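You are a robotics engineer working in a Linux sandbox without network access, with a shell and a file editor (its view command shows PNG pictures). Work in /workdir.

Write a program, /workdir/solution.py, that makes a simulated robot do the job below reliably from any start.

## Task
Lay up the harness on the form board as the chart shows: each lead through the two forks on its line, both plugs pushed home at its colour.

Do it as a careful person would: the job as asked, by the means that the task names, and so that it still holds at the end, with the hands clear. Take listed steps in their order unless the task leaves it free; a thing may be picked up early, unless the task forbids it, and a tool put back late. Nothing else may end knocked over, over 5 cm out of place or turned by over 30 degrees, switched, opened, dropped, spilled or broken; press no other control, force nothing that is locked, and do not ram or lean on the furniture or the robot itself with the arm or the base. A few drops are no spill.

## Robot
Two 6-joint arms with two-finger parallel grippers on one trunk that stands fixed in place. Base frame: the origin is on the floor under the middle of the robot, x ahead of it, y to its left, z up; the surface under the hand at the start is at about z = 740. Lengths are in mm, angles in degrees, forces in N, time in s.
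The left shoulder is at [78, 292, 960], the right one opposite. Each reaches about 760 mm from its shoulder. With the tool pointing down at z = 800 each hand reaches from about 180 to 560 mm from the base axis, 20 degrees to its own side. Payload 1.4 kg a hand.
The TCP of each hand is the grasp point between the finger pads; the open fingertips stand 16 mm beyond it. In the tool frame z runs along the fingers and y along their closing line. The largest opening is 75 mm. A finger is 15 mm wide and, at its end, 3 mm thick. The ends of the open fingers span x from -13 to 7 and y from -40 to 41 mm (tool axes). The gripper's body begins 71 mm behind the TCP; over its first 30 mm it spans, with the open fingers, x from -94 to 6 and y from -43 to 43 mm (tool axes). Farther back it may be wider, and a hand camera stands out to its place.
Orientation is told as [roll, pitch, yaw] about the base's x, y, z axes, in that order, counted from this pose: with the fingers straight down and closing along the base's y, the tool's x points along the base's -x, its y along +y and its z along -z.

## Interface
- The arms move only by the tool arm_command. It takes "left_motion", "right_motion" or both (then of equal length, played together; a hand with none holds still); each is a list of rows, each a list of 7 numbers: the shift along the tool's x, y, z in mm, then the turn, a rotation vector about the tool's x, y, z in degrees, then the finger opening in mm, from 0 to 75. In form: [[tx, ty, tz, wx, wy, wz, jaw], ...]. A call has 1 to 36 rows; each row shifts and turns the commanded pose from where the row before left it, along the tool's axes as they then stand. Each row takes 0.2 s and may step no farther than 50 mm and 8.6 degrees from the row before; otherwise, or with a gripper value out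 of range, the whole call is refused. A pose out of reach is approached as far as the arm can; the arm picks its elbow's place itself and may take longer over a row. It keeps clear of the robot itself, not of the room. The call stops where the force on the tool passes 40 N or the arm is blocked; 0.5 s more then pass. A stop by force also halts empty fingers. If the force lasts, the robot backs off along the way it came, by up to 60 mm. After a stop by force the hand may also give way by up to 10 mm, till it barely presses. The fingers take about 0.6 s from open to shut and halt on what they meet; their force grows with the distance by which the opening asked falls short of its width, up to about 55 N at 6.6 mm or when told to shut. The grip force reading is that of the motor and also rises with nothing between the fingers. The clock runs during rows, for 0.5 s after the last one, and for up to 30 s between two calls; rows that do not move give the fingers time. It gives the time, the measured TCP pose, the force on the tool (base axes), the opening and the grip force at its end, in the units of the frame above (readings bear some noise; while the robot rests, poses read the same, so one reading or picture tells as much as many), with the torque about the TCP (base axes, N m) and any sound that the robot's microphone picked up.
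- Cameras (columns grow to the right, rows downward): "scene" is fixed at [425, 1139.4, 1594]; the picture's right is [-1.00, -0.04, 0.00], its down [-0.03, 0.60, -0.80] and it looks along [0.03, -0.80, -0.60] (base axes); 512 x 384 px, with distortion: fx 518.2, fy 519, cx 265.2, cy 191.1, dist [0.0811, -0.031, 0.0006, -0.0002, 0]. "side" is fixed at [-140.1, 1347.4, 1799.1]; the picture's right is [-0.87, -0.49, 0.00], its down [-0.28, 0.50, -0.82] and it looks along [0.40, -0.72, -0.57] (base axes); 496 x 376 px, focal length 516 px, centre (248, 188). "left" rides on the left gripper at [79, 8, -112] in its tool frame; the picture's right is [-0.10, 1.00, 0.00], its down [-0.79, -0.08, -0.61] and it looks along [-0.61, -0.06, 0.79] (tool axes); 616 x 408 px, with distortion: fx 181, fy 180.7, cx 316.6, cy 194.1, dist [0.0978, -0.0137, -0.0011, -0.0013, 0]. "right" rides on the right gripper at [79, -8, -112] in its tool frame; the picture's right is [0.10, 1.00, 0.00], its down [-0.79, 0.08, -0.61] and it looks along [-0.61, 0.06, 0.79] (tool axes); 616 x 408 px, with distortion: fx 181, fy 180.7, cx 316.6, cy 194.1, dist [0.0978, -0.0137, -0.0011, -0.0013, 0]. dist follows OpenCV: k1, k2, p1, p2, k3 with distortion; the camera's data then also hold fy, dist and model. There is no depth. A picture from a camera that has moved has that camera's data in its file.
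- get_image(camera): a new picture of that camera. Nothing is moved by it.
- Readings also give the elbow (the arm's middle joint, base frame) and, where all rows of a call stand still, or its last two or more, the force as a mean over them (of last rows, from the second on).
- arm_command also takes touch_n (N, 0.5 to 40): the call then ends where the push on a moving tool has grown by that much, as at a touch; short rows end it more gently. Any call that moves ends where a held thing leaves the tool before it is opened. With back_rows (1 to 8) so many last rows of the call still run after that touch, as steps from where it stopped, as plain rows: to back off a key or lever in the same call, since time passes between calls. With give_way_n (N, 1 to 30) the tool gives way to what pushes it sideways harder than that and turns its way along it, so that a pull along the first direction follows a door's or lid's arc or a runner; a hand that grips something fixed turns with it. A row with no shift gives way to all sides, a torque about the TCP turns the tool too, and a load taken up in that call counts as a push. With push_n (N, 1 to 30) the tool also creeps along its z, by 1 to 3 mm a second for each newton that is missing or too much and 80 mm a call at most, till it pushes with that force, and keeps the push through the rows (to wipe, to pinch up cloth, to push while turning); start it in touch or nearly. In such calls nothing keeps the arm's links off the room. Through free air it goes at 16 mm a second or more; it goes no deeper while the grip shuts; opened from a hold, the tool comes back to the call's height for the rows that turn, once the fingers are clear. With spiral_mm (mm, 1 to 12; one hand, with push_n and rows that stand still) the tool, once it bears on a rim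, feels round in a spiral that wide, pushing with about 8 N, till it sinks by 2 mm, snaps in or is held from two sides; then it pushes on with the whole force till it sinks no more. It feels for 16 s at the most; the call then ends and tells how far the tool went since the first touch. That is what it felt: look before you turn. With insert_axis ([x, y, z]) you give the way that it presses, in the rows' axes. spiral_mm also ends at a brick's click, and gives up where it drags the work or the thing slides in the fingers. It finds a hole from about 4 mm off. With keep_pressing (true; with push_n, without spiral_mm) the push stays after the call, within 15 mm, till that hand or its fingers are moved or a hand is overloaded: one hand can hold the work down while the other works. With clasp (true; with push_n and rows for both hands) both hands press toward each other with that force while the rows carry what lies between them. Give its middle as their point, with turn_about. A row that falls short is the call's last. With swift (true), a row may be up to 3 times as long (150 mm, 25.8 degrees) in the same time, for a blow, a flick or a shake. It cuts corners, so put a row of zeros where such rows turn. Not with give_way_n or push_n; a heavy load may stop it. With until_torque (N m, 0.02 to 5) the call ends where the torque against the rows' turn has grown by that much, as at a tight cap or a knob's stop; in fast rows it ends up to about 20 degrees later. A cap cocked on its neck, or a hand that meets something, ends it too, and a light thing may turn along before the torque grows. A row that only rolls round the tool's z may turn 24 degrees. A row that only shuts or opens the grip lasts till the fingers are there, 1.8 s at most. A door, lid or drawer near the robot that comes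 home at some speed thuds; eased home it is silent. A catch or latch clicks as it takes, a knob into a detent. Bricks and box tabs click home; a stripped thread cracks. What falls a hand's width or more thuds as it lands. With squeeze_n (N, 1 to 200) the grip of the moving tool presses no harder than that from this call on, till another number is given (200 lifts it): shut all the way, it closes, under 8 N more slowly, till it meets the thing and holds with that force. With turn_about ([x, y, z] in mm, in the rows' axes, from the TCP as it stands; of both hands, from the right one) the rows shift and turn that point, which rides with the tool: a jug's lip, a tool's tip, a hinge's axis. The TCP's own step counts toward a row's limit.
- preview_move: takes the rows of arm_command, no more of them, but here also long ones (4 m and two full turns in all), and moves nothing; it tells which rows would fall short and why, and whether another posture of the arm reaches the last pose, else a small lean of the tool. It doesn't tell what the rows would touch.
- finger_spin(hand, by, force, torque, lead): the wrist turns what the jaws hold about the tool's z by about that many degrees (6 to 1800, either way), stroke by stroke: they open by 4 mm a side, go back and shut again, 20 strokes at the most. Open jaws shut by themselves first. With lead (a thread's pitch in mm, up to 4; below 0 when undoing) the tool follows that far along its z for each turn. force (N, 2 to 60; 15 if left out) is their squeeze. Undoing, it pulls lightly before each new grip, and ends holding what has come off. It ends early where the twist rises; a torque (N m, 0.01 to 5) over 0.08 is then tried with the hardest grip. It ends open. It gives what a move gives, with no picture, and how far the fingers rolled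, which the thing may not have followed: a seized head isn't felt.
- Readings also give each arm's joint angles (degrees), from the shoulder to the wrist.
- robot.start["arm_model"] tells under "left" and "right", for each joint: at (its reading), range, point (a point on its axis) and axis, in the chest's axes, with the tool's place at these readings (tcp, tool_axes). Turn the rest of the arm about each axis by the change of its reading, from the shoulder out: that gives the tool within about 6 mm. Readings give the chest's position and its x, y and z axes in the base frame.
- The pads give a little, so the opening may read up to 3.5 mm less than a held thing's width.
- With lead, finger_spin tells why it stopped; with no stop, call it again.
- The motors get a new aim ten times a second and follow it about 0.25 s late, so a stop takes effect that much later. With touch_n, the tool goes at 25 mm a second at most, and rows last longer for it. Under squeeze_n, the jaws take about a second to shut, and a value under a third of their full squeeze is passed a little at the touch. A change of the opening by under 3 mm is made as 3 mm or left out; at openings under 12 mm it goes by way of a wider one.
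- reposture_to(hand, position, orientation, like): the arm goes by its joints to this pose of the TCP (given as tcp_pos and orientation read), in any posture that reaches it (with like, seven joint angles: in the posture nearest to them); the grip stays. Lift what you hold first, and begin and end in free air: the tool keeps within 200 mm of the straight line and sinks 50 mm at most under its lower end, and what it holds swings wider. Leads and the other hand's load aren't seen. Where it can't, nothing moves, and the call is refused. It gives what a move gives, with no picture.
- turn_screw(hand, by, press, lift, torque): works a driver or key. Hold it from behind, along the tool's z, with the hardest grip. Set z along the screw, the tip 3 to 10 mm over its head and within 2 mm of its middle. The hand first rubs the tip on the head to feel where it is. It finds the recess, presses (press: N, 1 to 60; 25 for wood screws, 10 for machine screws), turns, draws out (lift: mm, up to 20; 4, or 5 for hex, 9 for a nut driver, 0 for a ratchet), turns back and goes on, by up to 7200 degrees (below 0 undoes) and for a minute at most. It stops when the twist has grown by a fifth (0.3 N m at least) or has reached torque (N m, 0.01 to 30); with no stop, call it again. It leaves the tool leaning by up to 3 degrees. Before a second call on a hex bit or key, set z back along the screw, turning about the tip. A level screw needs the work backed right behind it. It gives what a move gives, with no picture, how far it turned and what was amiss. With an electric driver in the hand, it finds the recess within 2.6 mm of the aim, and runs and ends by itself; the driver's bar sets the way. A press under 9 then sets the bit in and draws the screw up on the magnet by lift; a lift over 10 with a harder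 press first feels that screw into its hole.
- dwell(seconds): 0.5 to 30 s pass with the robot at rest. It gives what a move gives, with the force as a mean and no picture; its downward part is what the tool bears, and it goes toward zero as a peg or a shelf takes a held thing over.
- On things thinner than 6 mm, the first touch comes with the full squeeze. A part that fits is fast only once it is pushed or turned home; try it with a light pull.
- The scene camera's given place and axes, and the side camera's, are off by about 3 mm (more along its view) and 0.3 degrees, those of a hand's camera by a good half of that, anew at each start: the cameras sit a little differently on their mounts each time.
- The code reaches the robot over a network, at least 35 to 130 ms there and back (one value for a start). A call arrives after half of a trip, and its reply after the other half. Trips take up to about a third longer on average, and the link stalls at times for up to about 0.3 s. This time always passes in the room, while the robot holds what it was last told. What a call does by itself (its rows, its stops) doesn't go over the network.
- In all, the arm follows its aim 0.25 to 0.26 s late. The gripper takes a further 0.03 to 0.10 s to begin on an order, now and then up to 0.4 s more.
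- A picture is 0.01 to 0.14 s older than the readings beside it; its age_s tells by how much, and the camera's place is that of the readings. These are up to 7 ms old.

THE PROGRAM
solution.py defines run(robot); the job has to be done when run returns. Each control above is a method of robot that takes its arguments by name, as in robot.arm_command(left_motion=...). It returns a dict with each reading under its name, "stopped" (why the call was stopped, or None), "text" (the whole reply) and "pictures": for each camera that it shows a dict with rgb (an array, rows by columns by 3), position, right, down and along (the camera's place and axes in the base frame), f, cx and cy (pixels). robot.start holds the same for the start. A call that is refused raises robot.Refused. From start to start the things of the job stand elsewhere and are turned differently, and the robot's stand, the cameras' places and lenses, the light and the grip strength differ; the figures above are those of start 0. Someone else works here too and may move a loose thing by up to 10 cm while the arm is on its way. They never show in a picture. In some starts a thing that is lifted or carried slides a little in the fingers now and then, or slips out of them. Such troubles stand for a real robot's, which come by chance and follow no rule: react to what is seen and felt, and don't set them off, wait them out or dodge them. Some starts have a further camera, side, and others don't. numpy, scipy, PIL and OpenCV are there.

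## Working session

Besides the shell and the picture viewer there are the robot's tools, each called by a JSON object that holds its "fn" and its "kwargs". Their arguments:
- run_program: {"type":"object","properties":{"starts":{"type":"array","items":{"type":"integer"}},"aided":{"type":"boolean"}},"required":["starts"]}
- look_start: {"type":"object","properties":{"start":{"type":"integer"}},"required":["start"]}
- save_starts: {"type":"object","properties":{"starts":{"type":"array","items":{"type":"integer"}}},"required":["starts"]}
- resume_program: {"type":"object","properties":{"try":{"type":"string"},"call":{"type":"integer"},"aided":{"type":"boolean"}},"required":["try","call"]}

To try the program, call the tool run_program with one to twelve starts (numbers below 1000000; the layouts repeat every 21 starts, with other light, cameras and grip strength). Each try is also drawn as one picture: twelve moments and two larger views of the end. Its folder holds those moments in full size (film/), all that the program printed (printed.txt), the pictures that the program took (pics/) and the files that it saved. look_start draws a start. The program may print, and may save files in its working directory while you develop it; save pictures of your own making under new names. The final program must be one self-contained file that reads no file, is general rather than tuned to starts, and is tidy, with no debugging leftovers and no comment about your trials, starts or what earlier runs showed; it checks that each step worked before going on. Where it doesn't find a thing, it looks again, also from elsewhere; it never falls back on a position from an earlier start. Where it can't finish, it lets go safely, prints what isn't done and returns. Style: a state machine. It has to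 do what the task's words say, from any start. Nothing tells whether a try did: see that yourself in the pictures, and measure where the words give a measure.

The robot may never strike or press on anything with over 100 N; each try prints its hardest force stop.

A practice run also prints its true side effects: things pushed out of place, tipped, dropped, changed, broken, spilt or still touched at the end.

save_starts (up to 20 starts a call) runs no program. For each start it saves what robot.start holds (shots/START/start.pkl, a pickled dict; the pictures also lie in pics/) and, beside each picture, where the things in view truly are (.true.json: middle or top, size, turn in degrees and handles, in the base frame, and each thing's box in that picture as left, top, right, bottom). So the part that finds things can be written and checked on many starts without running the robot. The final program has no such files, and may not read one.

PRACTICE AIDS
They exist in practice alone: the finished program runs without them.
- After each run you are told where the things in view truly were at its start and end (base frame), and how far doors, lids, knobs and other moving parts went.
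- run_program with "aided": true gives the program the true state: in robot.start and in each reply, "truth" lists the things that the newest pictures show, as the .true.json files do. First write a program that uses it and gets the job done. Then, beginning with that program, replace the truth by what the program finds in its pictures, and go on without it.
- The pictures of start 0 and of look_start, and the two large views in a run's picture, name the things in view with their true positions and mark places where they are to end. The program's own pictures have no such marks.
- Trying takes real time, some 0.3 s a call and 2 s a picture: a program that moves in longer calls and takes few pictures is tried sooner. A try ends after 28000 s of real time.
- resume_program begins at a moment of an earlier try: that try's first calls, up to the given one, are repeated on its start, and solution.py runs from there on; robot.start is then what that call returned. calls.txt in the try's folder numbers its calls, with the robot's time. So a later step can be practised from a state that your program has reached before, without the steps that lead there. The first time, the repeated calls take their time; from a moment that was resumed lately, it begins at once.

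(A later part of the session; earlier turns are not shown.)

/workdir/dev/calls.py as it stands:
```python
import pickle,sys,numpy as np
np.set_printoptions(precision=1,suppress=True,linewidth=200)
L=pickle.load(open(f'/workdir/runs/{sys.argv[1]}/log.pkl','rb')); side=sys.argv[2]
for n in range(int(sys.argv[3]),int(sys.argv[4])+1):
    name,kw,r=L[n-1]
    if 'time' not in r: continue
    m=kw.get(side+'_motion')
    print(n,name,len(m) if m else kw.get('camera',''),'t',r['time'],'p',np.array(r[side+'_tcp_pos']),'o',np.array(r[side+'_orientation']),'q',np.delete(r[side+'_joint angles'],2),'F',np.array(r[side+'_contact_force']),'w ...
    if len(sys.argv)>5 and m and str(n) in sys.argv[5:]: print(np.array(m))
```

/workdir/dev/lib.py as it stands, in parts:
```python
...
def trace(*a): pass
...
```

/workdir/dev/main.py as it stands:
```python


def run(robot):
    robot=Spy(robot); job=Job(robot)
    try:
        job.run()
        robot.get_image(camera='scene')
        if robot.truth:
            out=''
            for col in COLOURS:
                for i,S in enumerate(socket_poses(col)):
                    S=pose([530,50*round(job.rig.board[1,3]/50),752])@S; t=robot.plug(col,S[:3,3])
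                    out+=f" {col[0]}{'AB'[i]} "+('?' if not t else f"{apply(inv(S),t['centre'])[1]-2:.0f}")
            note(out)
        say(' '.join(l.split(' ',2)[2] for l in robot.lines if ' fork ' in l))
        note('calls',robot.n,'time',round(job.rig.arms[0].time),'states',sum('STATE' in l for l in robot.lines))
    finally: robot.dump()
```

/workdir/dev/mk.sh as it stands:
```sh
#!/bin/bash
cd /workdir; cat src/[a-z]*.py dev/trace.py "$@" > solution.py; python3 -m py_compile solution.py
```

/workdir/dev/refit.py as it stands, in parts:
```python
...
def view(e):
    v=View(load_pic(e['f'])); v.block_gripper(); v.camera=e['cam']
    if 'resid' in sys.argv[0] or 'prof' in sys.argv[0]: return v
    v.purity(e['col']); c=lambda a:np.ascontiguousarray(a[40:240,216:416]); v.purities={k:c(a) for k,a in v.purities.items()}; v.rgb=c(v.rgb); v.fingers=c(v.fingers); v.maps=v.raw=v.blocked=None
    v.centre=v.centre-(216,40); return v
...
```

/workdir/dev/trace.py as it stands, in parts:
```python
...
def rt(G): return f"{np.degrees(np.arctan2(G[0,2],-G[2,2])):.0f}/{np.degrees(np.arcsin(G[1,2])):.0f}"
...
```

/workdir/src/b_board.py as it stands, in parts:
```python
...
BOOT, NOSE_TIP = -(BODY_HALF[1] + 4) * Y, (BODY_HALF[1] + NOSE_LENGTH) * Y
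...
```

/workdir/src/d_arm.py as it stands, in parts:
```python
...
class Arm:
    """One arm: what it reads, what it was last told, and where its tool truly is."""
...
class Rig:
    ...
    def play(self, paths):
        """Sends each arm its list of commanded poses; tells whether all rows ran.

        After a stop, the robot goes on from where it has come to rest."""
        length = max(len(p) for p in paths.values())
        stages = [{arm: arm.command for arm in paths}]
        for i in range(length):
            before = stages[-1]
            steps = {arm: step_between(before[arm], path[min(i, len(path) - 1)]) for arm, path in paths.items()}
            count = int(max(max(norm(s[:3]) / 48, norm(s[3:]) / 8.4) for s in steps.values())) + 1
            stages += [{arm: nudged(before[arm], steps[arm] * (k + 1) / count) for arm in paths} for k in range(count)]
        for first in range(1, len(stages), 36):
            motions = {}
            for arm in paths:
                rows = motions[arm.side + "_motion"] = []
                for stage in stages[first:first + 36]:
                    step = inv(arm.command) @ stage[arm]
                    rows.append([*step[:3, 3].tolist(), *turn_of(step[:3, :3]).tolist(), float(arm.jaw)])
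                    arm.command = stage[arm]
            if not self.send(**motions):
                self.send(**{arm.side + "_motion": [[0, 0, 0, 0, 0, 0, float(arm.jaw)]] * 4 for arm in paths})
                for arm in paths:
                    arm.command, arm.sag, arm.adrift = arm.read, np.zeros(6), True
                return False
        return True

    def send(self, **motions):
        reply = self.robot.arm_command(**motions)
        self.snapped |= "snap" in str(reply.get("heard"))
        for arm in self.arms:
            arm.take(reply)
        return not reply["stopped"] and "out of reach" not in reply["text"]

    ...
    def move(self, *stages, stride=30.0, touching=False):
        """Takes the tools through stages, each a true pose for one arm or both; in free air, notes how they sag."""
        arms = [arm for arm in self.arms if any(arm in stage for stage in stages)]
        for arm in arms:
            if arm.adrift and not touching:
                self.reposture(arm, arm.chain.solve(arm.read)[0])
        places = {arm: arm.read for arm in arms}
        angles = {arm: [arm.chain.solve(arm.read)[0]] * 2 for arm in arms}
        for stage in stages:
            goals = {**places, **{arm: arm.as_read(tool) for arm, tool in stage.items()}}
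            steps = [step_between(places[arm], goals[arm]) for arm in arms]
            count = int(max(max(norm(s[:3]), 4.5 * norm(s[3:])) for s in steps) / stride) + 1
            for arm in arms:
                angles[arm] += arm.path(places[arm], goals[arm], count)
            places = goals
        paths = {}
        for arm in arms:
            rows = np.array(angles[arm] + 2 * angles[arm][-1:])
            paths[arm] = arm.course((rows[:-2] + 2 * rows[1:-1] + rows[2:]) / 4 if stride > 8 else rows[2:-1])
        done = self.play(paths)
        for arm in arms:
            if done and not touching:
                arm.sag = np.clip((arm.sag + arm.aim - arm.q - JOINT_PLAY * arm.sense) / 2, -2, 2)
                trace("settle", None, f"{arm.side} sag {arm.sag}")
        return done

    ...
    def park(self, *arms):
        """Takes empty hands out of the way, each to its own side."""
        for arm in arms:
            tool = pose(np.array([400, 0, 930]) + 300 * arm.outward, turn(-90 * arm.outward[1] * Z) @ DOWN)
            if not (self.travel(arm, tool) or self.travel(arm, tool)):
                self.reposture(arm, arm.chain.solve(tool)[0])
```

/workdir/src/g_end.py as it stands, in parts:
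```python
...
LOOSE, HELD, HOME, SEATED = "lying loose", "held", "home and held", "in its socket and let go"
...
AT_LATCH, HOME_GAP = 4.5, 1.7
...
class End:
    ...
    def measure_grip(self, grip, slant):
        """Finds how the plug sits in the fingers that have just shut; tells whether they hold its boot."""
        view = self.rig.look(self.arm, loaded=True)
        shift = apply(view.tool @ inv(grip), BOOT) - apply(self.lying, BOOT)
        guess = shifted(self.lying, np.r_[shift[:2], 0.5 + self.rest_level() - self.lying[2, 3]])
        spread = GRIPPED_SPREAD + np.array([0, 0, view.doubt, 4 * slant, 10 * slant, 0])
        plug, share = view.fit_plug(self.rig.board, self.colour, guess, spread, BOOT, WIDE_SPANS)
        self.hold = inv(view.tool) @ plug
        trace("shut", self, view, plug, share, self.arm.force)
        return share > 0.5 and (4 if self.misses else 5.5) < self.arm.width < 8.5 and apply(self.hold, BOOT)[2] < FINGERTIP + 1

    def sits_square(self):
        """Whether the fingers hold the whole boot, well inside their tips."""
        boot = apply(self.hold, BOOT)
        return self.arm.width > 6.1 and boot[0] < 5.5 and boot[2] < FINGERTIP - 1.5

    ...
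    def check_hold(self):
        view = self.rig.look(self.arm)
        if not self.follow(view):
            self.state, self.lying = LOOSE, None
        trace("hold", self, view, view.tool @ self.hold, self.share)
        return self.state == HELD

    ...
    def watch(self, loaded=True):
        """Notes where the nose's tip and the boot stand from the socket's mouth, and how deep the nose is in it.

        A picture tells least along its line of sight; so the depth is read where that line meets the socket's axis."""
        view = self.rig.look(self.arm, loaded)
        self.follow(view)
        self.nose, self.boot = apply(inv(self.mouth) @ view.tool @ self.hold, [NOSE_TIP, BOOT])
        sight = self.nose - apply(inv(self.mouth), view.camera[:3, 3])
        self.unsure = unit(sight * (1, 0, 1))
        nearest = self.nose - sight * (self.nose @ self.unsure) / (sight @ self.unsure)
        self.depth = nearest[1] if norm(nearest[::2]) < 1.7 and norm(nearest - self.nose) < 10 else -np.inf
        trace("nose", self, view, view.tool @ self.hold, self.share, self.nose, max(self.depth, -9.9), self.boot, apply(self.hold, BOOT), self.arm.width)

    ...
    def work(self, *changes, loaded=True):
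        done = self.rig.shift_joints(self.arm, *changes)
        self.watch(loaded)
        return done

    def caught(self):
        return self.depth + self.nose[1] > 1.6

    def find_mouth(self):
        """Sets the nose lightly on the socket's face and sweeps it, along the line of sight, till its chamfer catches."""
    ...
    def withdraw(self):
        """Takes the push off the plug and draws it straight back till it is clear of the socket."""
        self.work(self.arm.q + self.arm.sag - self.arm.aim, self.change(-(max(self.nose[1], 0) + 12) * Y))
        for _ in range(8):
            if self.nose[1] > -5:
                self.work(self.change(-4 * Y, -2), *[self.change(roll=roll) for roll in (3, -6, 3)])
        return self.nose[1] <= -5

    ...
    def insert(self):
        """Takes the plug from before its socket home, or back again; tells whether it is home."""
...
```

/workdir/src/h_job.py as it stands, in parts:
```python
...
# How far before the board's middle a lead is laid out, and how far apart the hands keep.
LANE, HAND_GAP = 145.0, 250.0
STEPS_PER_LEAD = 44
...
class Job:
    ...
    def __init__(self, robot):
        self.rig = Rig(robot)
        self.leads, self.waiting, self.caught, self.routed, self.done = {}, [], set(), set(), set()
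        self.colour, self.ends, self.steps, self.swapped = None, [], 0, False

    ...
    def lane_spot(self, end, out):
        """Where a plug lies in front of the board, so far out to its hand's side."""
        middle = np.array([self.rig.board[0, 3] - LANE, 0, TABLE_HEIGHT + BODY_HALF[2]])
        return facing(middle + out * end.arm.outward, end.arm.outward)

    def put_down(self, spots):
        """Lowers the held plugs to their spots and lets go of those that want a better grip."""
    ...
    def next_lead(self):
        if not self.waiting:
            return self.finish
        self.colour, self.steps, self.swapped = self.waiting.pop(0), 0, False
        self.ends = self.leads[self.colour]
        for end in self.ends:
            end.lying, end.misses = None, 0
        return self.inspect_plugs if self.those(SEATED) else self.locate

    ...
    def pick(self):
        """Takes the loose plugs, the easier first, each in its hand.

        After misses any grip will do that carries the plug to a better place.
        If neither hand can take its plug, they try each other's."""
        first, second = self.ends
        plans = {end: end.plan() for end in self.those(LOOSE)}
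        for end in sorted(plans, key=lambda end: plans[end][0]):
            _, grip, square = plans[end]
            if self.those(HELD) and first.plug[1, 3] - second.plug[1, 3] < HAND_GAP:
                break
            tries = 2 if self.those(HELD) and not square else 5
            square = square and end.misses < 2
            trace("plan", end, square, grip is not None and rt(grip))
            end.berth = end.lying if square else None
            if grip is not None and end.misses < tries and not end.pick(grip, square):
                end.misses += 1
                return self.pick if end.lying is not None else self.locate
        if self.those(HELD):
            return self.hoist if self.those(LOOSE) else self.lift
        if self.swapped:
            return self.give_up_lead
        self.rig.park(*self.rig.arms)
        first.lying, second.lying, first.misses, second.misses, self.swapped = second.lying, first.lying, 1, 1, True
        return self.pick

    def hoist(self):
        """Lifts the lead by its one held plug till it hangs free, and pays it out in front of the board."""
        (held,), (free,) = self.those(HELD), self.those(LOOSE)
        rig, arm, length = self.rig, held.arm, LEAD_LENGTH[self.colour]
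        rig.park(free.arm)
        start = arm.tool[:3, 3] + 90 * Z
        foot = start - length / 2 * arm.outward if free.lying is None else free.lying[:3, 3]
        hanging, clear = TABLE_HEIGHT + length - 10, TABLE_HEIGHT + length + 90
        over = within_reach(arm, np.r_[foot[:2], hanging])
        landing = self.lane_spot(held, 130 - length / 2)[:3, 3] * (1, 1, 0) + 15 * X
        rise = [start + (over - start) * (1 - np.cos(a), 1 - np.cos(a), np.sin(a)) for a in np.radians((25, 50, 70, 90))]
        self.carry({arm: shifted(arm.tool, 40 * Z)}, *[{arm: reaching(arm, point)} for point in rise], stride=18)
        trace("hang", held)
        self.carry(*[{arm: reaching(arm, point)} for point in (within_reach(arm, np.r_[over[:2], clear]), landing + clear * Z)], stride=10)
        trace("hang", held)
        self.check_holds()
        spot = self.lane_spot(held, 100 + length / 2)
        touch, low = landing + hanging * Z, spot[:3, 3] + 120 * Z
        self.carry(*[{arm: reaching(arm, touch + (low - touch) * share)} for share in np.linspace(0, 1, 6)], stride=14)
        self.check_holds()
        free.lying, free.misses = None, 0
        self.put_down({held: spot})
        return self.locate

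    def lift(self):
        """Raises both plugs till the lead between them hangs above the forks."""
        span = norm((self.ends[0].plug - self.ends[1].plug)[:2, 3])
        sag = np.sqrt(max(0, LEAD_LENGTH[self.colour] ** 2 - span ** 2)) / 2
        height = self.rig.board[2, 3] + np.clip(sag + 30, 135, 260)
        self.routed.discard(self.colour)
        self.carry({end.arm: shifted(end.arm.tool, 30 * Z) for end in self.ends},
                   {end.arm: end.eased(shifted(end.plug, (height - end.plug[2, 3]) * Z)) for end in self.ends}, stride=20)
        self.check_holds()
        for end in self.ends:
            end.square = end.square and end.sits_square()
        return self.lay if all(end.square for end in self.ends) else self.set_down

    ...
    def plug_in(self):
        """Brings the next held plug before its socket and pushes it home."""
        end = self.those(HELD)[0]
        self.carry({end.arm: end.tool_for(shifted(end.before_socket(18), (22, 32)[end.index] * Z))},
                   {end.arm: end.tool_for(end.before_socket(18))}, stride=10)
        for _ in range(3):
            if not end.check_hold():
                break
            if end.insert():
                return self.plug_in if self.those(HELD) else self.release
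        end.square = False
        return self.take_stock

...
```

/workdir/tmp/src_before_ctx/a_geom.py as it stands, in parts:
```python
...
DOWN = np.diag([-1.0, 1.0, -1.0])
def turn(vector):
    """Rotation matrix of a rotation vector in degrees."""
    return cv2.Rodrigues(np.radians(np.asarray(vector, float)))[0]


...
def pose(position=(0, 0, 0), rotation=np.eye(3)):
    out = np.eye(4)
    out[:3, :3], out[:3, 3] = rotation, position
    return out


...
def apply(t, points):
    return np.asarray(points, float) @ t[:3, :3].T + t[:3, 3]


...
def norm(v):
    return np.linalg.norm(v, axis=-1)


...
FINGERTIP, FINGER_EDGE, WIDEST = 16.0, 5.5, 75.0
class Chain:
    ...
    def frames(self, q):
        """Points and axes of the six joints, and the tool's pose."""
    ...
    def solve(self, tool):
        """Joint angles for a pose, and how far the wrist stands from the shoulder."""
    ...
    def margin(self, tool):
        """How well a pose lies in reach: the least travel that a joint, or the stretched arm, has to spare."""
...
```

```bash
cd /workdir && t(){ grep -v ' ~ ' runs/046_start$1/trace.txt | awk -v a=$2 -v b=$3 '{n=($1=="#")?$2:$1} n>=a && n<=b' | cut -c1-${4:-160}; }; t 60 108 153; python3 dev/calls.py 046_start60 right 113 113;  python3 dev/calls.py 046_start60 left 113 113; echo; t 25 243 312;  python3 dev/calls.py 046_start25 right 284 296;  python3 dev/calls.py 046_start25 left 284 296
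```

```text
108 fork  r 0.70@-4,2 0.40@-14,74
108 fork  r 1.00@-6,4 0.78@-12,2
108 STATE  next_lead red
108 STATE  locate green
112 found gA [388.5 -50.6 747.5] 0.0 False
112 found gB [ 430.5 -513.9  747.5] -170.0 False
112 STATE  pick green
112 plan gA True 10/0
   # 113 None ['left hand out of reach, approached as far as the arm can: row 13 (row 13: the arm would meet the other arm; short by 17.0 mm and 1.0 degrees)'] 
114 STATE  pick green
114 plan gA True 10/0
   # 116 None ['left hand out of reach, approached as far as the arm can: row 1 (row 1: the arm would meet the other arm; short by 6.0 mm and 1.0 degrees)'] Non
117 STATE  pick green
117 plan gA False 10/0
   # 119 None ['left hand out of reach, approached as far as the arm can: row 1 (row 1: the arm would meet the other arm; short by 5.0 mm and 0.0 degrees)'] Non
120 STATE  pick green
120 plan gA False 10/0
   # 122 None ['left hand out of reach, approached as far as the arm can: row 1 (row 1: the arm would meet the other arm; short by 4.0 mm and 0.0 degrees)'] Non
123 STATE  pick green
123 plan gA False 10/0
   # 125 None ['left hand out of reach, approached as far as the arm can: row 1 (row 1: the arm would meet the other arm; short by 4.0 mm and 0.0 degrees)'] Non
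126 STATE  pick green
126 plan gA False 10/0
126 plan gB False 30/0
128 sight gB (145, 182) 0.84  err [0.3 0.1 0.2] y-1 p0 0.4
130 sight gB (84, 88) 0.90  err [ 0.2 -0.1  0.6] y1 p1 0.2
132 low gB [ 4.4 -1.8  2.4]
136 shut gB (48, 51) 0.88 boot [ 4.2  0.4 10.2] [32.8  3.3 -2.3] w 6.8 err [ 0.3 -0.8  1.3] y1 p1 [0.9 1.2 3.7]
136 STATE  hoist green
140 hang gB
141 hang gB
142 hold gB (125, 125) 0.90 boot [ 3.9  0.3 10.3] [34.7  0.5 -1.1] w 6.5 err [1.8 0.2 1.8] y-171 p0
145 hold gB (200, 208) 0.95 boot [ 3.9  0.1 10.4] [33.9  1.1 -1.1] w 6.5 err [-0.9 -0.5  1.9] y-1 p-1
149 STATE  locate green
153 found gA [369.7 132.4 747.5] -170.0 True
153 STATE  pick green
153 plan gB True 0/0
113 arm_command  t 151.2 p [ 398.7 -288.9  935.5] o [-7.1 -3.5 90.7] q [  8.    9.4 104.5  58.6  87.5 -82.3] F [ 1.5 -0.1  0.9] w 16.5 
113 arm_command 14 t 151.2 p [387.7 -58.5 852. ] o [  8.    1.3 -93.5] q [ 53.3  59.4  45.5  70.9  96.9 -40.5] F [ 0.4 -1.3  0.6] w 15.9 

243 hold yB (41, 46) 0.74 boot [4.3 0.2 9.4] [-52.2   1.3  -0.1] w 6.7 err [-2.1 -4.8  6.1] y-1 p2
243 STATE  set_down yellow
245 hold yA (177, 238) 0.90 boot [ 2.9 -0.6 11.8] [29.  -0.5 -1.7] w 6.7 err [ 0.5 -0.3 -1.5] y-2 p-1
246 hold yB (139, 206) 0.95 boot [4.4 0.3 9.4] [-52.7   1.5   0.2] w 6.7 err [-2.9 -0.9  2.2] y-2 p2
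253 STATE  pick yellow
253 plan yB True 0/0
255 sight yB (177, 217) 0.91  err [-0.2 -1.4  1.2] y-1 p-0 0.2
257 low yB [1.5 0.1 0.2]
261 shut yB (138, 190) 0.93 boot [3.2 0.2 7.3] [ 0.2  0.3 -1.6] w 6.9 err [-0.2 -0.8  0.1] y-0 p0 [1.5 0.6 1.5]
261 plan yA True 20/0
263 sight yA (203, 241) 0.95  err [0.2 0.3 0.9] y0 p-0 0.2
263 STATE  pick yellow
263 plan yA True 20/0
265 sight yA (244, 343) 1.00  err [0.1 0.4 1.4] y0 p-1 0.2
268 STATE  pick yellow
268 plan yA False 20/0
270 sight yA (240, 341) 1.00  err [0.1 0.4 1.8] y-0 p-1 0.2
273 STATE  pick yellow
273 plan yA False 20/0
275 sight yA (243, 338) 1.00  err [0.1 0.5 2. ] y-1 p-0 0.2
278 STATE  pick yellow
278 plan yA False 20/0
280 sight yA (243, 341) 1.00  err [0.1 0.6 2.2] y-0 p-1 0.2
283 STATE  pick yellow
283 plan yA False 20/0
283 STATE  hoist yellow
   # 286 None ['right hand out of reach, approached as far as the arm can: row 17 (row 17: the arm would meet the other arm; short by 8.0 mm and 2.0 degrees)'] 
287 STATE  take_stock yellow
288 hold yB (0, 0) 0.66 boot [ 2.7 -0.4  7.3] [ 1.4 -2.8  0.5] w 6.7 err [ 3.9 -1.3  5. ] y-173 p-1
   # 290 None ['left hand out of reach, approached as far as the arm can: row 2 (row 2: the arm would meet the other arm; short by 8.0 mm and 1.0 degrees)'] Non
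291 STATE  locate yellow
294 found yA [330.2 199.  747.5] -20.0 False
294 STATE  pick yellow
294 STATE  hoist yellow
   # 296 None ['left hand out of reach, approached as far as the arm can: row 1 (row 1: the arm would meet the other arm; short by 5.0 mm and 2.0 degrees)'] Non
   # 299 None ['left hand out of reach, approached as far as the arm can: row 1 (row 1: the arm would meet the other arm; short by 4.0 mm and 1.0 degrees)'] Non
300 refused  it found no way there; nothing moved
302 hang yB
303 hang yB
304 moving  [ 1.7 -0.3  0.7]
305 hold yB (0, 0) 0.68 boot [2.8 1.2 7.3] [ 1.2 -3.  -1.5] w 6.7 err [ 8.2 -3.3  2.6] y-176 p2
308 hold yB (131, 139) 0.74 boot [ 6.1 -0.4  7.4] [-1.   3.9  0.4] w 6.2 err [ 1.2 -0.7  0.4] y-0 p4
309 STATE  locate yellow
312 found yA [343.2 174.  747.5] -10.0 False
312 STATE  pick yellow
312 plan yA True 20/0
284 arm_command  t 378.9 p [ 387.3 -273.7  755. ] o [ 0.3  0.8 91.1] q [ 12.5  33.4 117.8  29.3  90.7 -78.6] F [0.  0.6 2.9] w 6.9 
285 arm_command 36 t 386.8 p [ 386.7   -8.9 1245.1] o [-58.4  -0.5 129.9] q [ 50.8   3.1  64.7  54.2  99.  -83.8] F [0.7 0.9 1. ] w 6.7 
286 arm_command 18 t 390.8 p [ 390.5  241.2 1317.5] o [-115.9   -0.9  147.5] q [ 64.2  35.1  60.2 -31.4  96.5 -92.1] F [-0.4 -2.2 -0.9] w 6.7 
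287 arm_command 4 t 392.2 p [ 390.4  241.3 1317.6] o [-115.9   -0.9  147.5] q [ 64.2  35.1  60.2 -31.4  96.5 -92.1] F [ 0.  -1.9 -0.3] w 6.7 
289 arm_command  t 393.9 p [ 390.3  241.3 1317.7] o [-115.9   -0.9  147.5] q [ 64.2  35.1  60.1 -31.4  96.5 -92.1] F [-0.8 -1.7 -0.6] w 6.7 
290 arm_command  t 394.9 p [ 390.2  241.4 1317.7] o [-115.9   -0.9  147.5] q [ 64.3  35.1  60.1 -31.4  96.5 -92.2] F [-0.6 -1.7 -1. ] w 6.7 
291 arm_command  t 396.3 p [ 390.1  241.4 1317.8] o [-116.    -0.9  147.5] q [ 64.3  35.1  60.1 -31.4  96.5 -92.2] F [-0.6 -1.3 -0.6] w 6.7 
295 reposture_to  t 397.8 p [ 390.   241.5 1317.9] o [-116.    -0.9  147.5] q [ 64.3  35.1  60.1 -31.4  96.5 -92.2] F [-0.4 -1.5 -1. ] w 6.7 
296 arm_command  t 398.5 p [ 390.   241.5 1318. ] o [-116.    -0.9  147.5] q [ 64.3  35.1  60.1 -31.4  96.5 -92.2] F [-0.6 -1.5 -0.7] w 6.7 
284 arm_command 10 t 378.9 p [395.6 305.  935.9] o [  3.1   0.2 -90.2] q [  6.9  12.4 101.   63.6  90.5 -83.3] F [-0.8  0.  -0.9] w 16.7 
285 arm_command  t 386.8 p [396.  305.4 936.2] o [  3.1   0.2 -90.1] q [  6.8  12.4 100.9  63.6  90.6 -83.3] F [-0.7 -0.4 -0.4] w 16.7 
286 arm_command  t 390.8 p [396.4 305.7 936.2] o [  3.1   0.2 -90. ] q [  6.8  12.4 100.9  63.6  90.6 -83.3] F [-0.2  0.1  0. ] w 16.7 
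287 arm_command  t 392.2 p [396.5 305.8 936.2] o [  3.2   0.2 -90. ] q [  6.7  12.4 100.9  63.6  90.6 -83.3] F [-1.   0.1 -1.1] w 16.7 
289 arm_command 4 t 393.9 p [396.5 305.8 936.3] o [  3.2   0.2 -90. ] q [  6.7  12.4 100.9  63.6  90.6 -83.3] F [-0.2  0.1 -0.2] w 16.7 
290 arm_command 7 t 394.9 p [398.7 309.1 941.8] o [  4.5  -0.1 -90. ] q [  6.1  11.4 100.9  63.2  90.3 -83.9] F [ 0.5 -0.2  0.6] w 16.7 
291 arm_command 4 t 396.3 p [398.6 309.2 941.8] o [  4.5  -0.1 -90. ] q [  6.1  11.4 100.9  63.2  90.3 -83.9] F [ 0.6 -0.9  0.3] w 16.7 
295 reposture_to  t 397.8 p [398.6 308.8 941.5] o [  4.5  -0.1 -90.1] q [  6.2  11.4 100.9  63.2  90.4 -83.9] F [ 0.5  0.2 -0.1] w 16.7 
296 arm_command 3 t 398.5 p [398.6 308.8 941.5] o [  4.5  -0.1 -90.1] q [  6.2  11.4 100.9  63.2  90.4 -83.9] F [-0.6  1.3  0. ] w 16.7 
```

```bash
cd /workdir && t(){ grep -v ' ~ ' runs/046_start$1/trace.txt | awk -v a=$2 -v b=$3 '{n=($1=="#")?$2:$1} n>=a && n<=b' | cut -c1-${4:-160}; }; t 60 294 400 175 | sed 's/err \[[^]]*\]//' ; t 60 586 700 175| sed 's/err \[[^]]*\]//' | head -48
```

```text
294 shut bB (136, 156) 0.95 boot [ 3.  -0.2  6.8] [3.2 1.3 2.2] w 7.0  y-1 p-0 [-0.8  0.1  2.8]
294 STATE  lift blue
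296 hold bA (252, 285) 0.98 boot [ 2.1 -0.2  7.5] [-2.6 -3.3  0.2] w 7.0  y1 p-3
297 hold bB (193, 210) 0.95 boot [ 2.8 -0.1  6.8] [2.8 1.2 2. ] w 7.0  y-0 p-0
297 STATE  lay blue
299 hold bA (220, 248) 0.98 boot [ 2.1 -0.4  7.6] [-2.  -3.4  0.5] w 7.0  y1 p-3
300 hold bB (131, 138) 0.95 boot [ 2.9 -0.3  6.9] [2.8 0.7 2.5] w 7.0  y1 p-1
302 STATE  plug_in blue
304 hold bA (183, 217) 0.93 boot [ 1.9 -0.3  7.6] [-1.7 -4.2  0.1] w 7.0  y0 p-5
306 nose bA (195, 233) 0.95   y1 p-3 TRUE [-2.6 -9.9 -0.3] p4 [ -3.1 -10.9  -3.6] -9.9 [ -3.3 -54.9  -4.3] [ 2.1 -0.3  7.7] 7.0
308 nose bA (208, 239) 0.93   y1 p-3 TRUE [ 2.4 -4.9  1.7] p4 [ 1.4 -5.2 -2.4] -4.8 [  1.4 -49.2  -2.8] [ 2.  -0.2  7.8] 7.0
310 nose bA (210, 242) 0.91   y1 p-3 TRUE [ 3.4 -4.9  5.7] p4 [ 2.4 -5.4  2.2] -9.9 [  2.4 -49.4   1.6] [ 2.1 -0.2  7.8] 7.0
312 nose bA (211, 241) 0.89   y1 p-3 TRUE [ 0.4 -3.9  3.7] p4 [-0.1 -4.   0. ] -4.0 [  0.1 -48.   -0.7] [ 2.1 -0.2  7.8] 7.0
312 sweep bA
314 nose bA (206, 233) 0.97   y1 p-4 TRUE [1.  1.1 2.1] p5 [ 0.8  0.5 -2.2] 0.9 [  1.3 -43.5  -3.2] [ 2.2 -0.3  7.9] 7.0
314 sweep bA
316 nose bA (207, 231) 0.97   y1 p-3 TRUE [0.6 1.1 0.7] p4 [ 0.2  1.  -3.3] 1.6 [  1.7 -42.9  -3.9] [ 2.6 -0.3  7.9] 6.8
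316 work bA
318 nose bA (201, 228) 0.97   y1 p-3 TRUE [ 0.2  4.2 -0.2] p2 [-0.8  3.1 -3.8] 3.6 [  1.4 -40.9  -3.1] [ 2.5 -0.3  7.9] 6.8
318 work bA
320 nose bA (201, 226) 1.00   y0 p-1 TRUE [-0.7  6.1 -0.2] p2 [-0.7  5.5 -2.1] 5.8 [  2.5 -38.4  -2.6] [ 2.8 -0.5  7.9] 6.5
321 push bA 28 - [ 0.4 -2.2 -0.6]
322 nose bA (203, 225) 1.00   y-0 p-2 TRUE [-0.5  8.1  0.4] p1 [-0.9  7.1 -2.5] 7.4 [  3.5 -36.7  -2.1] [ 2.9 -0.4  8. ] 6.5
   # 323 stopped in row 10 (left hand): the arm was blocked; the commanded pose is now the measured one [] None
324 push bA 33 - [ 0.9 -1.6  0.2]
325 nose bA (188, 209) 1.00   y-0 p3 TRUE [-0.5  7.   0.3] p3 [-0.7  6.9  0.8] 6.8 [  3.6 -36.6  -3.7] [ 3.7 -0.4  8.1] 6.5
   # 326 stopped in row 9 (left hand): the arm was blocked; the commanded pose is now the measured one [] None
327 push bA 38 - [-0.6 -2.4  0.3]
328 nose bA (181, 199) 1.00   y-0 p4 TRUE [-0.5  7.  -0.3] p4 [-0.6  7.   1.5] 6.6 [  3.6 -36.5  -4.3] [ 4.4 -0.5  8.1] 6.2
   # 329 stopped in row 7 (left hand): the arm was blocked; the commanded pose is now the measured one ['left hand out of reach, approached as far as the arm can: row 6 (row 6
330 push bA 43 - [-0.7 -0.9  0.6]
331 nose bA (164, 181) 1.00   y-1 p2 TRUE [-0.5  7.   0.1] p5 [-0.7  6.9  1. ] 6.7 [  3.4 -36.5  -4.5] [ 4.6 -0.5  8.1] 6.2
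333 nose bA (181, 200) 0.97   y0 p-1 TRUE [-0.1  7.1 -0.2] p2 [-0.8  6.6 -2.1] 7.1 [  3.1 -37.2  -2.8] [ 4.5 -0.6  8. ] 6.2
335 nose bA (183, 207) 0.94   y0 p1 TRUE [-0.1  4.1  0.2] p-2 [-0.7  3.8 -0.5] 3.9 [  3.3 -40.    0.1] [ 4.4 -0.4  8.1] 5.9
337 nose bA (128, 156) 0.93   y1 p-1 TRUE [  1.8 -30.   -7.9] p-7 [  1.4 -31.4  -9.8] -9.9 [  4.2 -74.9  -3.8] [ 4.3 -0.4  8. ] 5.9
338 hold bA (132, 156) 0.93 boot [ 4.2 -0.4  8. ] [-1.9 -7.3 -0.5] w 5.9  y1 p-1
341 nose bA (201, 235) 0.86   y0 p-2 TRUE [ 1.  -7.8 -1.6] p1 [ 0.3 -8.4 -4.7] -7.9 [  0.7 -52.4  -3.8] [ 4.4 -0.3  8. ] 5.9
343 nose bA (199, 237) 0.80   y0 p-3 TRUE [ 0.  -6.8  2.8] p2 [-0.4 -7.1 -0.9] -7.0 [ -0.1 -51.1  -0.1] [ 4.5 -0.3  7.9] 5.9
343 sweep bA
345 nose bA (196, 227) 0.93   y1 p-3 TRUE [-1.   0.1  3.5] p6 [-1.6 -0.3 -0.6] -0.2 [ -1.1 -44.2  -2.8] [ 4.2 -0.4  7.9] 5.9
345 sweep bA
347 nose bA (190, 222) 0.95   y1 p-4 TRUE [0.4 1.8 0.2] p10 [-1.1  1.2 -4.7] 1.7 [ -1.  -42.6  -9. ] [ 4.2 -0.6  7.9] 5.7
347 work bA
349 nose bA (192, 228) 0.95   y0 p1 TRUE [ 0.   5.2 -0.3] p-3 [-0.6  5.2 -1.3] 5.3 [ -0.3 -38.8   0.5] [ 5.3 -0.4  8. ] 5.7
350 push bA 28 snap [-1.2 -2.3 -0.4]
351 nose bA (190, 221) 1.00   y0 p-1 TRUE [-0.4 12.2  0. ] p0 [-0.7 11.6 -2.4] 11.8 [  0.2 -32.3  -1.5] [ 5.2 -0.5  8. ] 5.7
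351 STATE  plug_in blue
353 hold bB (134, 144) 0.73 boot [ 4.4 -0.7  6.9] [3.3 8.  1.5] w 5.1  y-1 p-28
355 nose bB (131, 140) 0.76   y-2 p-19 TRUE [ 5.3 -1.4 11. ] p30 [ 6.9  0.5 -1.2] -9.9 [  6.6 -42.8  -9.3] [ 4.2 -0.   6.9] 5.1
357 nose bB (132, 140) 0.84   y-2 p-3 TRUE [-1.7 -4.4 17. ] p30 [-1.6 -3.5 15.4] -9.9 [ -1.6 -42.8  -4.4] [ 6.6 -0.3  7.5] 5.1
359 nose bB (127, 136) 0.82   y-1 p-3 TRUE [-3.7 -4.4  9. ] p30 [-4.  -3.   7.9] -9.9 [ -3.5 -42.  -12.4] [ 7.4 -0.2  7.1] 5.1
361 nose bB (125, 133) 0.85   y-2 p-2 TRUE [-4.1 -4.4  9. ] p30 [-3.9 -2.9  8.5] -9.9 [ -3.4 -41.7 -12.3] [ 7.7 -0.1  6.9] 5.1
361 sweep bB
363 nose bB (128, 135) 0.88   y-3 p-2 TRUE [-4.1 -3.4  9. ] p30 [-3.5 -2.4  8.4] -9.9 [ -3.5 -41.2 -12.3] [ 7.6 -0.2  7. ] 5.1
363 sweep bB
365 nose bB (127, 135) 0.88   y-3 p-2 TRUE [-4.1 -3.2  7.6] p29 [-3.4 -1.9  7.5] -9.9 [ -3.4 -41.2 -12.4] [ 7.6 -0.3  7.1] 5.1
365 sweep bB
367 nose bB (129, 137) 0.91   y-4 p-1 TRUE [-4.1 -3.   7.3] p28 [-2.9 -1.8  7.9] -9.9 [ -3.3 -41.  -12.2] [ 7.7 -0.3  7. ] 4.9
367 sweep bB
369 nose bB (126, 134) 0.88   y-4 p-2 TRUE [-4.5 -2.1  7.3] p28 [-2.9 -1.5  7.3] -9.9 [ -3.2 -40.9 -12.2] [ 7.7 -0.3  7. ] 4.9
369 sweep bB
371 nose bB (125, 137) 0.87   y-4 p-1 TRUE [-4.5 -1.9  6.9] p27 [-3.  -1.1  7.2] -9.9 [ -3.1 -40.6 -12.1] [ 7.9 -0.3  6.9] 4.9
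371 sweep bB
373 nose bB (78, 137) 0.96   y-5 p-1 TRUE [-3.5 -1.7  5.5] p26 [-2.1  2.3  6.3] -9.9 [ -3.1 -37.6 -12.1] [ 7.5 -0.4  7.2] 4.9
373 sweep bB
375 nose bB (79, 137) 0.96   y-6 p-3 TRUE [-3.5 -1.5  5.1] p25 [-1.5  3.   4.1] 0.9 [ -3.  -37.8 -12.2] [ 7.3 -0.4  7.3] 4.9
375 work bB
377 nose bB (79, 136) 0.96   y-5 p-3 TRUE [-4.5 -1.5  5.1] p25 [-2.7  3.1  4.2] -9.9 [ -3.3 -37.7 -12.3] [ 7.3 -0.4  7.4] 4.9
379 nose bB (129, 138) 0.90   y-4 p-2 TRUE [-5.5 -0.9  7.9] p27 [-3.9 -0.6  6.8] -9.9 [ -4.  -40.5 -11.6] [ 7.4 -0.3  7.3] 4.9
381 nose bB (129, 137) 0.91   y-5 p-2 TRUE [-6.9 -4.9  6.9] p27 [-5.3 -3.7  6.2] -9.9 [ -5.  -43.6 -12.4] [ 7.5 -0.4  7.3] 4.9
383 nose bB (122, 131) 0.90   y-5 p-2 TRUE [ -6.9 -10.9   6.9] p27 [-5.6 -9.7  6.2] -9.9 [ -5.4 -49.6 -12.3] [ 7.6 -0.5  7.3] 4.9
384 hold bB (121, 131) 0.93 boot [ 7.6 -0.5  7.3] [ 3.8 31.5  1.2] w 4.9  y-5 p-2
386 nose bB (114, 148) 0.60   y-2 p-3 TRUE [ 4.7 -6.3 -2.9] p5 [ 5.  -4.6 -4.5] -9.9 [  5.5 -48.5  -6. ] [ 8.2 -0.7  7. ] 4.9
388 nose bB (114, 144) 0.60   y-2 p-2 TRUE [ 2.2 -6.3 -2.3] p4 [ 3.3 -6.1 -3.4] -9.9 [  3.6 -50.1  -5. ] [ 7.3 -0.3  7.5] 4.9
390 nose bB (121, 146) 0.96   y-1 p-3 TRUE [-0.8 -6.3  2.7] p4 [-0.4 -5.2  0.7] -6.0 [ -0.  -49.2   0.1] [ 7.7 -0.3  7.3] 4.9
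390 sweep bB
392 nose bB (108, 134) 0.00   y-3 p-13 TRUE [-0.6  1.  -0.2] p14 [ 1.3  2.3 -8.4] -9.9 [  1.7 -41.7  -9.2] [ 7.7 -0.3  7.3] 4.3
392 sweep bB
394 nose bB (137, 166) 0.70   y-1 p-6 TRUE [-0.3  1.8 -0.4] p-1 [-0.7  4.6 -1.6] 6.0 [  0.8 -39.    3.8] [11.3 -0.7  5.5] 1.4
395 push bB 28 snap [-1.5  2.7 -1. ]
396 nose bB (144, 170) 0.40   y2 p-5 TRUE [ 0.  11.8  0. ] p0 [-2.9 14.7  0. ] -9.9 [ -1.2 -29.1   3.8] [11.3 -0.7  5.5] 1.4
396 STATE  release blue
400 STATE  inspect_plugs blue
588 shut yB (159, 205) 0.93 boot [-0.  -8.6 20.9] [-1.4 -0.5 -7.1] w 0.0  y0 p-0 [-3.3  2.3 22.4]
590 STATE  pick yellow
590 plan yB True 0/0
592 sight yB (141, 194) 0.77   y1 p-11 0.4
   # 596 stopped in row 2 (right hand): the force on the tool passed its limit at 40 N (the readings are from after the stop); the commanded pose is now the measured one [] No
597 STATE  pick yellow
597 plan yB False 0/0
600 sight yB (181, 221) 0.91   y-0 p-1 0.6
602 sight yB (175, 219) 0.89   y-0 p0 0.4
603 low yB [ 0.3  2.  -4.3]
607 shut yB (163, 243) 0.93 boot [2.7 0.4 7.9] [-0.   0.1 -2.9] w 7.0  y-0 p0 [0.  1.6 0.5]
607 STATE  lift yellow
609 hold yA (108, 114) 1.00 boot [ 3.  -0.4 12.1] [18.3 -1.4  0.7] w 6.8  y-0 p-3
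610 hold yB (194, 232) 0.91 boot [2.1 0.5 7.8] [-0.  -1.9 -2.9] w 7.0  y-0 p-2
610 STATE  set_down yellow
612 hold yA (167, 199) 0.98 boot [ 3.1 -0.5 12.1] [18.2 -1.1  0.9] w 6.8  y-1 p-3
613 hold yB (195, 225) 0.95 boot [2.2 0.3 7.8] [ 1.  -1.4 -2.8] w 7.0  y-0 p-2
617 STATE  pick yellow
617 plan yB True 0/0
619 sight yB (155, 207) 0.89   y-1 p-1 0.3
623 low yB [-0.8  1.3 -2.7]
627 shut yB (138, 191) 0.95 boot [ 2.8 -0.   7.8] [ 2.1 -0.3  1.5] w 7.0  y-1 p-1 [0.  2.4 6.4]
627 STATE  lift yellow
629 hold yA (175, 209) 0.98 boot [ 3.  -0.5 12. ] [18.  -1.6  1. ] w 6.8  y-1 p-2
630 hold yB (194, 222) 0.98 boot [ 2.5 -0.   7.8] [ 2.6 -1.4  1.4] w 7.0  y-1 p-2
630 STATE  lay yellow
632 hold yA (186, 222) 0.95 boot [ 2.9 -0.9 11.9] [18.3 -2.2  1.4] w 6.8  y-2 p-3
633 hold yB (125, 163) 0.98 boot [2.7 0.1 7.8] [ 2.8 -0.6  1.3] w 7.0  y-0 p-1
635 STATE  plug_in yellow
637 hold yA (157, 174) 0.74 boot [ 2.5 -0.7 11.9] [17.5 -5.9  2.6] w 6.8  y-2 p-5
639 nose yA (158, 172) 0.79   y-3 p-6 TRUE [-24.8  -3.   -8.1] p7 [-23.1  -4.3 -13.1] -9.9 [-23.7 -48.3 -14. ] [ 2.3 -0.6 11.9] 6.8
641 nose yA (157, 173) 0.77   y-2 p-5 TRUE [-23.   -3.   -8.1] p7 [-21.9  -3.6 -12.4] -9.9 [-23.4 -47.5 -14.1] [ 2.5 -0.6 11.9] 6.8
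643 nose yA (157, 173) 0.79   y-2 p-4 TRUE [-21.2  -2.   -7.7] p8 [-19.5  -2.2 -11.2] -9.9 [-22.4 -45.9 -14.3] [ 2.9 -0.5 12. ] 6.8
645 nose yA (168, 183) 0.88   y-1 p-5 TRUE [-18.3  -1.2  -6.2] p9 [-17.5  -1.  -10.9] -9.9 [-21.4 -44.7 -14.3] [ 2.8 -0.4 12. ] 6.8
645 sweep yA
647 nose yA (175, 199) 0.90   y-1 p-6 TRUE [-17.8  -0.2  -5.8] p10 [-16.5  -1.1 -11.3] -9.9 [-19.9 -44.9 -14.5] [ 2.6 -0.4 12. ] 6.5
647 sweep yA
649 nose yA (166, 192) 0.83   y-1 p-5 TRUE [-16.6  -0.2  -5.4] p11 [-16.   -1.  -10.1] -9.9 [-17.6 -44.7 -14.8] [ 2.7 -0.3 12. ] 6.5
649 sweep yA
651 nose yA (164, 184) 0.78   y-0 p6 TRUE [-15.4  -0.3  -5. ] p12 [-13.3   1.   -0.6] -9.9 [-12.5 -40.8 -14.5] [ 7.2  1.5 12.4] 6.5
651 sweep yA
653 nose yA (161, 185) 0.78   y0 p7 TRUE [-14.8  -0.3  -5. ] p12 [-13.3   0.6  -0. ] -9.9 [-11.7 -40.9 -14.7] [ 7.3  1.  12.4] 6.5
653 sweep yA
655 nose yA (157, 182) 0.77   y-1 p7 TRUE [-15.6  -0.4  -5. ] p12 [-13.1   0.9  -0.9] -9.9 [-11.  -40.7 -15. ] [ 8.   0.2 12.3] 6.5
655 sweep yA
657 nose yA (155, 178) 0.72   y-1 p11 TRUE [-15.   -1.4  -5. ] p12 [-13.2  -0.5   1.9] -9.9 [-10.5 -40.9 -15.3] [ 8.3 -0.6 12.2] 6.2
657 sweep yA
659 nose yA (157, 175) 0.86   y-3 p16 TRUE [-14.9  -1.5  -5. ] p12 [-12.2   0.1   6.8] -9.9 [ -9.7 -38.6 -14. ] [11.1 -1.7 10.6] 6.2
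```

```bash
cd /workdir && cat > dev/sub.py <<'EOF'
def sub(path, old, new):
    path='/workdir/src/'+path if not path.startswith(('/','dev')) else path
    s=open(path).read(); assert s.count(old)==1,(path,old,s.count(old)); open(path,'w').write(s.replace(old,new))
EOF
python3 - <<'EOF'
exec(open('/workdir/dev/sub.py').read())
sub('d_arm.py','''        After a stop, the robot goes on from where it has come to rest."""''','''        After a stop, both arms go on from where they have come to rest."""''')
sub('d_arm.py','''                for arm in paths:
                    arm.command, arm.sag, arm.adrift = arm.read, np.zeros(6), True''','''                for arm in self.arms:
                    arm.command, arm.sag, arm.adrift = arm.read, np.zeros(6), True''')
sub('d_arm.py','''                trace("settle", None, f"{arm.side} sag {arm.sag}")''','''                arm.adrift |= bool(arm.jaw > 0 and np.abs(arm.sag).max() == 2)
                trace("settle", None, f"{arm.side} sag {arm.sag}")''')
sub('d_arm.py','''            tool = pose(np.array([400, 0, 930]) + 300 * arm.outward, turn(-90 * arm.outward[1] * Z) @ DOWN)''',
'''            tool = pose(np.array([370, 0, 930]) + 480 * arm.outward, turn(-75 * arm.outward[1] * Z) @ DOWN)''')
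sub('h_job.py','LANE, HAND_GAP = 145.0, 250.0','LANE, HAND_GAP = 145.0, 310.0')
sub('h_job.py','''            trace("plan", end, square, grip is not None and rt(grip))
''','''            trace("plan", end, square, grip is not None and rt(grip))
            other = self.ends[1 - end.index]
            if other.state == LOOSE and norm((other.arm.tool - end.lying)[:2, 3]) < HAND_GAP + 50:
                self.rig.park(other.arm)
''')
sub('h_job.py','''        """Lifts the lead by its one held plug till it hangs free, and pays it out in front of the board."""''',
'''        """Lifts the lead by its one held plug till it hangs free, and pays it out in front of the board.

        Every other time it is drawn on a little, which turns a free plug that has fallen askew into line."""''')
sub('h_job.py','''        spot = self.lane_spot(held, 100 + length / 2)
''','''        spot = self.lane_spot(held, 100 + length / 2 + 75 * self.dragging)
''')
sub('h_job.py','''        free.lying, free.misses = None, 0
        self.put_down({held: spot})''','''        free.lying, free.misses, self.dragging = None, 0, not self.dragging
        self.put_down({held: spot})''')
sub('h_job.py','''        self.colour, self.ends, self.steps, self.swapped = None, [], 0, False''','''        self.colour, self.ends, self.steps, self.swapped, self.dragging = None, [], 0, False, False''')
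sub('h_job.py','''        self.colour, self.steps, self.swapped = self.waiting.pop(0), 0, False''','''        self.colour, self.steps, self.swapped, self.dragging = self.waiting.pop(0), 0, False, False''')
sub('h_job.py','''        for end in self.ends:
            end.square = end.square and end.sits_square()
        return self.lay''','''        return self.lay''')
sub('h_job.py','''            if not end.check_hold():
                break
            if end.insert():''','''            if not (end.check_hold() and end.holds_boot()):
                break
            if end.insert():''')
sub('g_end.py','''        trace("hold", self, view, view.tool @ self.hold, self.share)
''','''        self.square = self.square and self.sits_square()
        trace("hold", self, view, view.tool @ self.hold, self.share)
''')
sub('g_end.py','''    def sits_square(self):''','''    def holds_boot(self):
        """Whether the fingers are on the boot, and not on the thinner lead behind it."""
        return 4.5 < self.arm.width < 8.5 and apply(self.hold, BOOT)[2] < FINGERTIP + 1

    def sits_square(self):''')
sub('g_end.py','''        return share > 0.5 and (4 if self.misses else 5.5) < self.arm.width < 8.5 and apply(self.hold, BOOT)[2] < FINGERTIP + 1''',
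'''        return share > 0.5 and self.holds_boot() and (self.misses > 0 or self.arm.width > 5.5)''')
sub('g_end.py','''        self.depth = nearest[1] if norm(nearest[::2]) < 1.7 and norm(nearest - self.nose) < 10 else -np.inf
''','''        in_line = self.holds_boot() and norm(nearest[::2]) < 1.7 and -10 < self.nose @ self.unsure < 8
        self.depth = nearest[1] if in_line else -np.inf
''')
sub('g_end.py','''        self.watch(loaded)
        return done

    def caught(self):
        return self.depth + self.nose[1] > 1.6
''','''        self.watch(loaded)
        return done and self.holds_boot()

    def caught(self):
        """Whether the nose has sunk into the mouth. One that rests well below it would seem just as deep."""
        return self.depth + self.nose[1] > 1.6 and self.nose @ self.unsure < 5
''')
sub('g_end.py','''            if self.nose[1] > -5:
                self.work(''','''            if self.nose[1] > -5 and self.holds_boot():
                self.work(''')
EOF
cat > dev/parkchk.py <<'EOF'
exec(open('/workdir/dev/lib.py').read())
st=pickle.load(open(sorted(glob.glob('/workdir/shots/*/start.pkl'))[0],'rb'))
for side in ('left','right'):
    arm=Arm(side,st); tool = pose(np.array([370, 0, 930]) + 480 * arm.outward, turn(-75 * arm.outward[1] * Z) @ DOWN)
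    q=arm.chain.solve(tool)[0]; print(q,arm.chain.margin(tool),arm.chain.frames(q)[0])
EOF
python3 dev/parkchk.py; grep -n "def withdraw" -A8 src/g_end.py
```

```text
[-23.14  17.81  95.32  66.87  90.   -98.14] 19.85884843999162 [[  59.9   300.1   960.  ]
 [  78.29  307.96  960.  ]
 [ 152.54  339.69 1211.35]
 [ 381.39  437.5  1170.3 ]
 [ 381.39  437.5  1096.3 ]
 [ 381.39  437.5  1096.3 ]]
[-23.17  17.83  95.3   66.88  90.   -98.17] 19.828716236101826 [[  59.9  -299.9   960.  ]
 [  78.29 -307.77  960.  ]
 [ 152.58 -339.57 1211.33]
 [ 381.39 -437.5  1170.3 ]
 [ 381.39 -437.5  1096.3 ]
 [ 381.39 -437.5  1096.3 ]]
237:    def withdraw(self):
238-        """Takes the push off the plug and draws it straight back till it is clear of the socket."""
239-        self.work(self.arm.q + self.arm.sag - self.arm.aim, self.change(-(max(self.nose[1], 0) + 12) * Y))
240-        for _ in range(8):
241-            if self.nose[1] > -5 and self.holds_boot():
242-                self.work(self.change(-4 * Y, -2), *[self.change(roll=roll) for roll in (3, -6, 3)])
243-        return self.nose[1] <= -5
244-
245-    def unplug(self):
```

```bash
cd /workdir && python3 - <<'EOF'
exec(open('/workdir/dev/sub.py').read())
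sub('g_end.py','''        return self.depth + self.nose[1] > 1.6 and self.nose @ self.unsure < 5
''','''        return self.depth >= AT_LATCH or self.depth + self.nose[1] > 1.6 and self.nose @ self.unsure < 5
''')
EOF
bash dev/mk.sh dev/main.py
```

```text
(no output)
```

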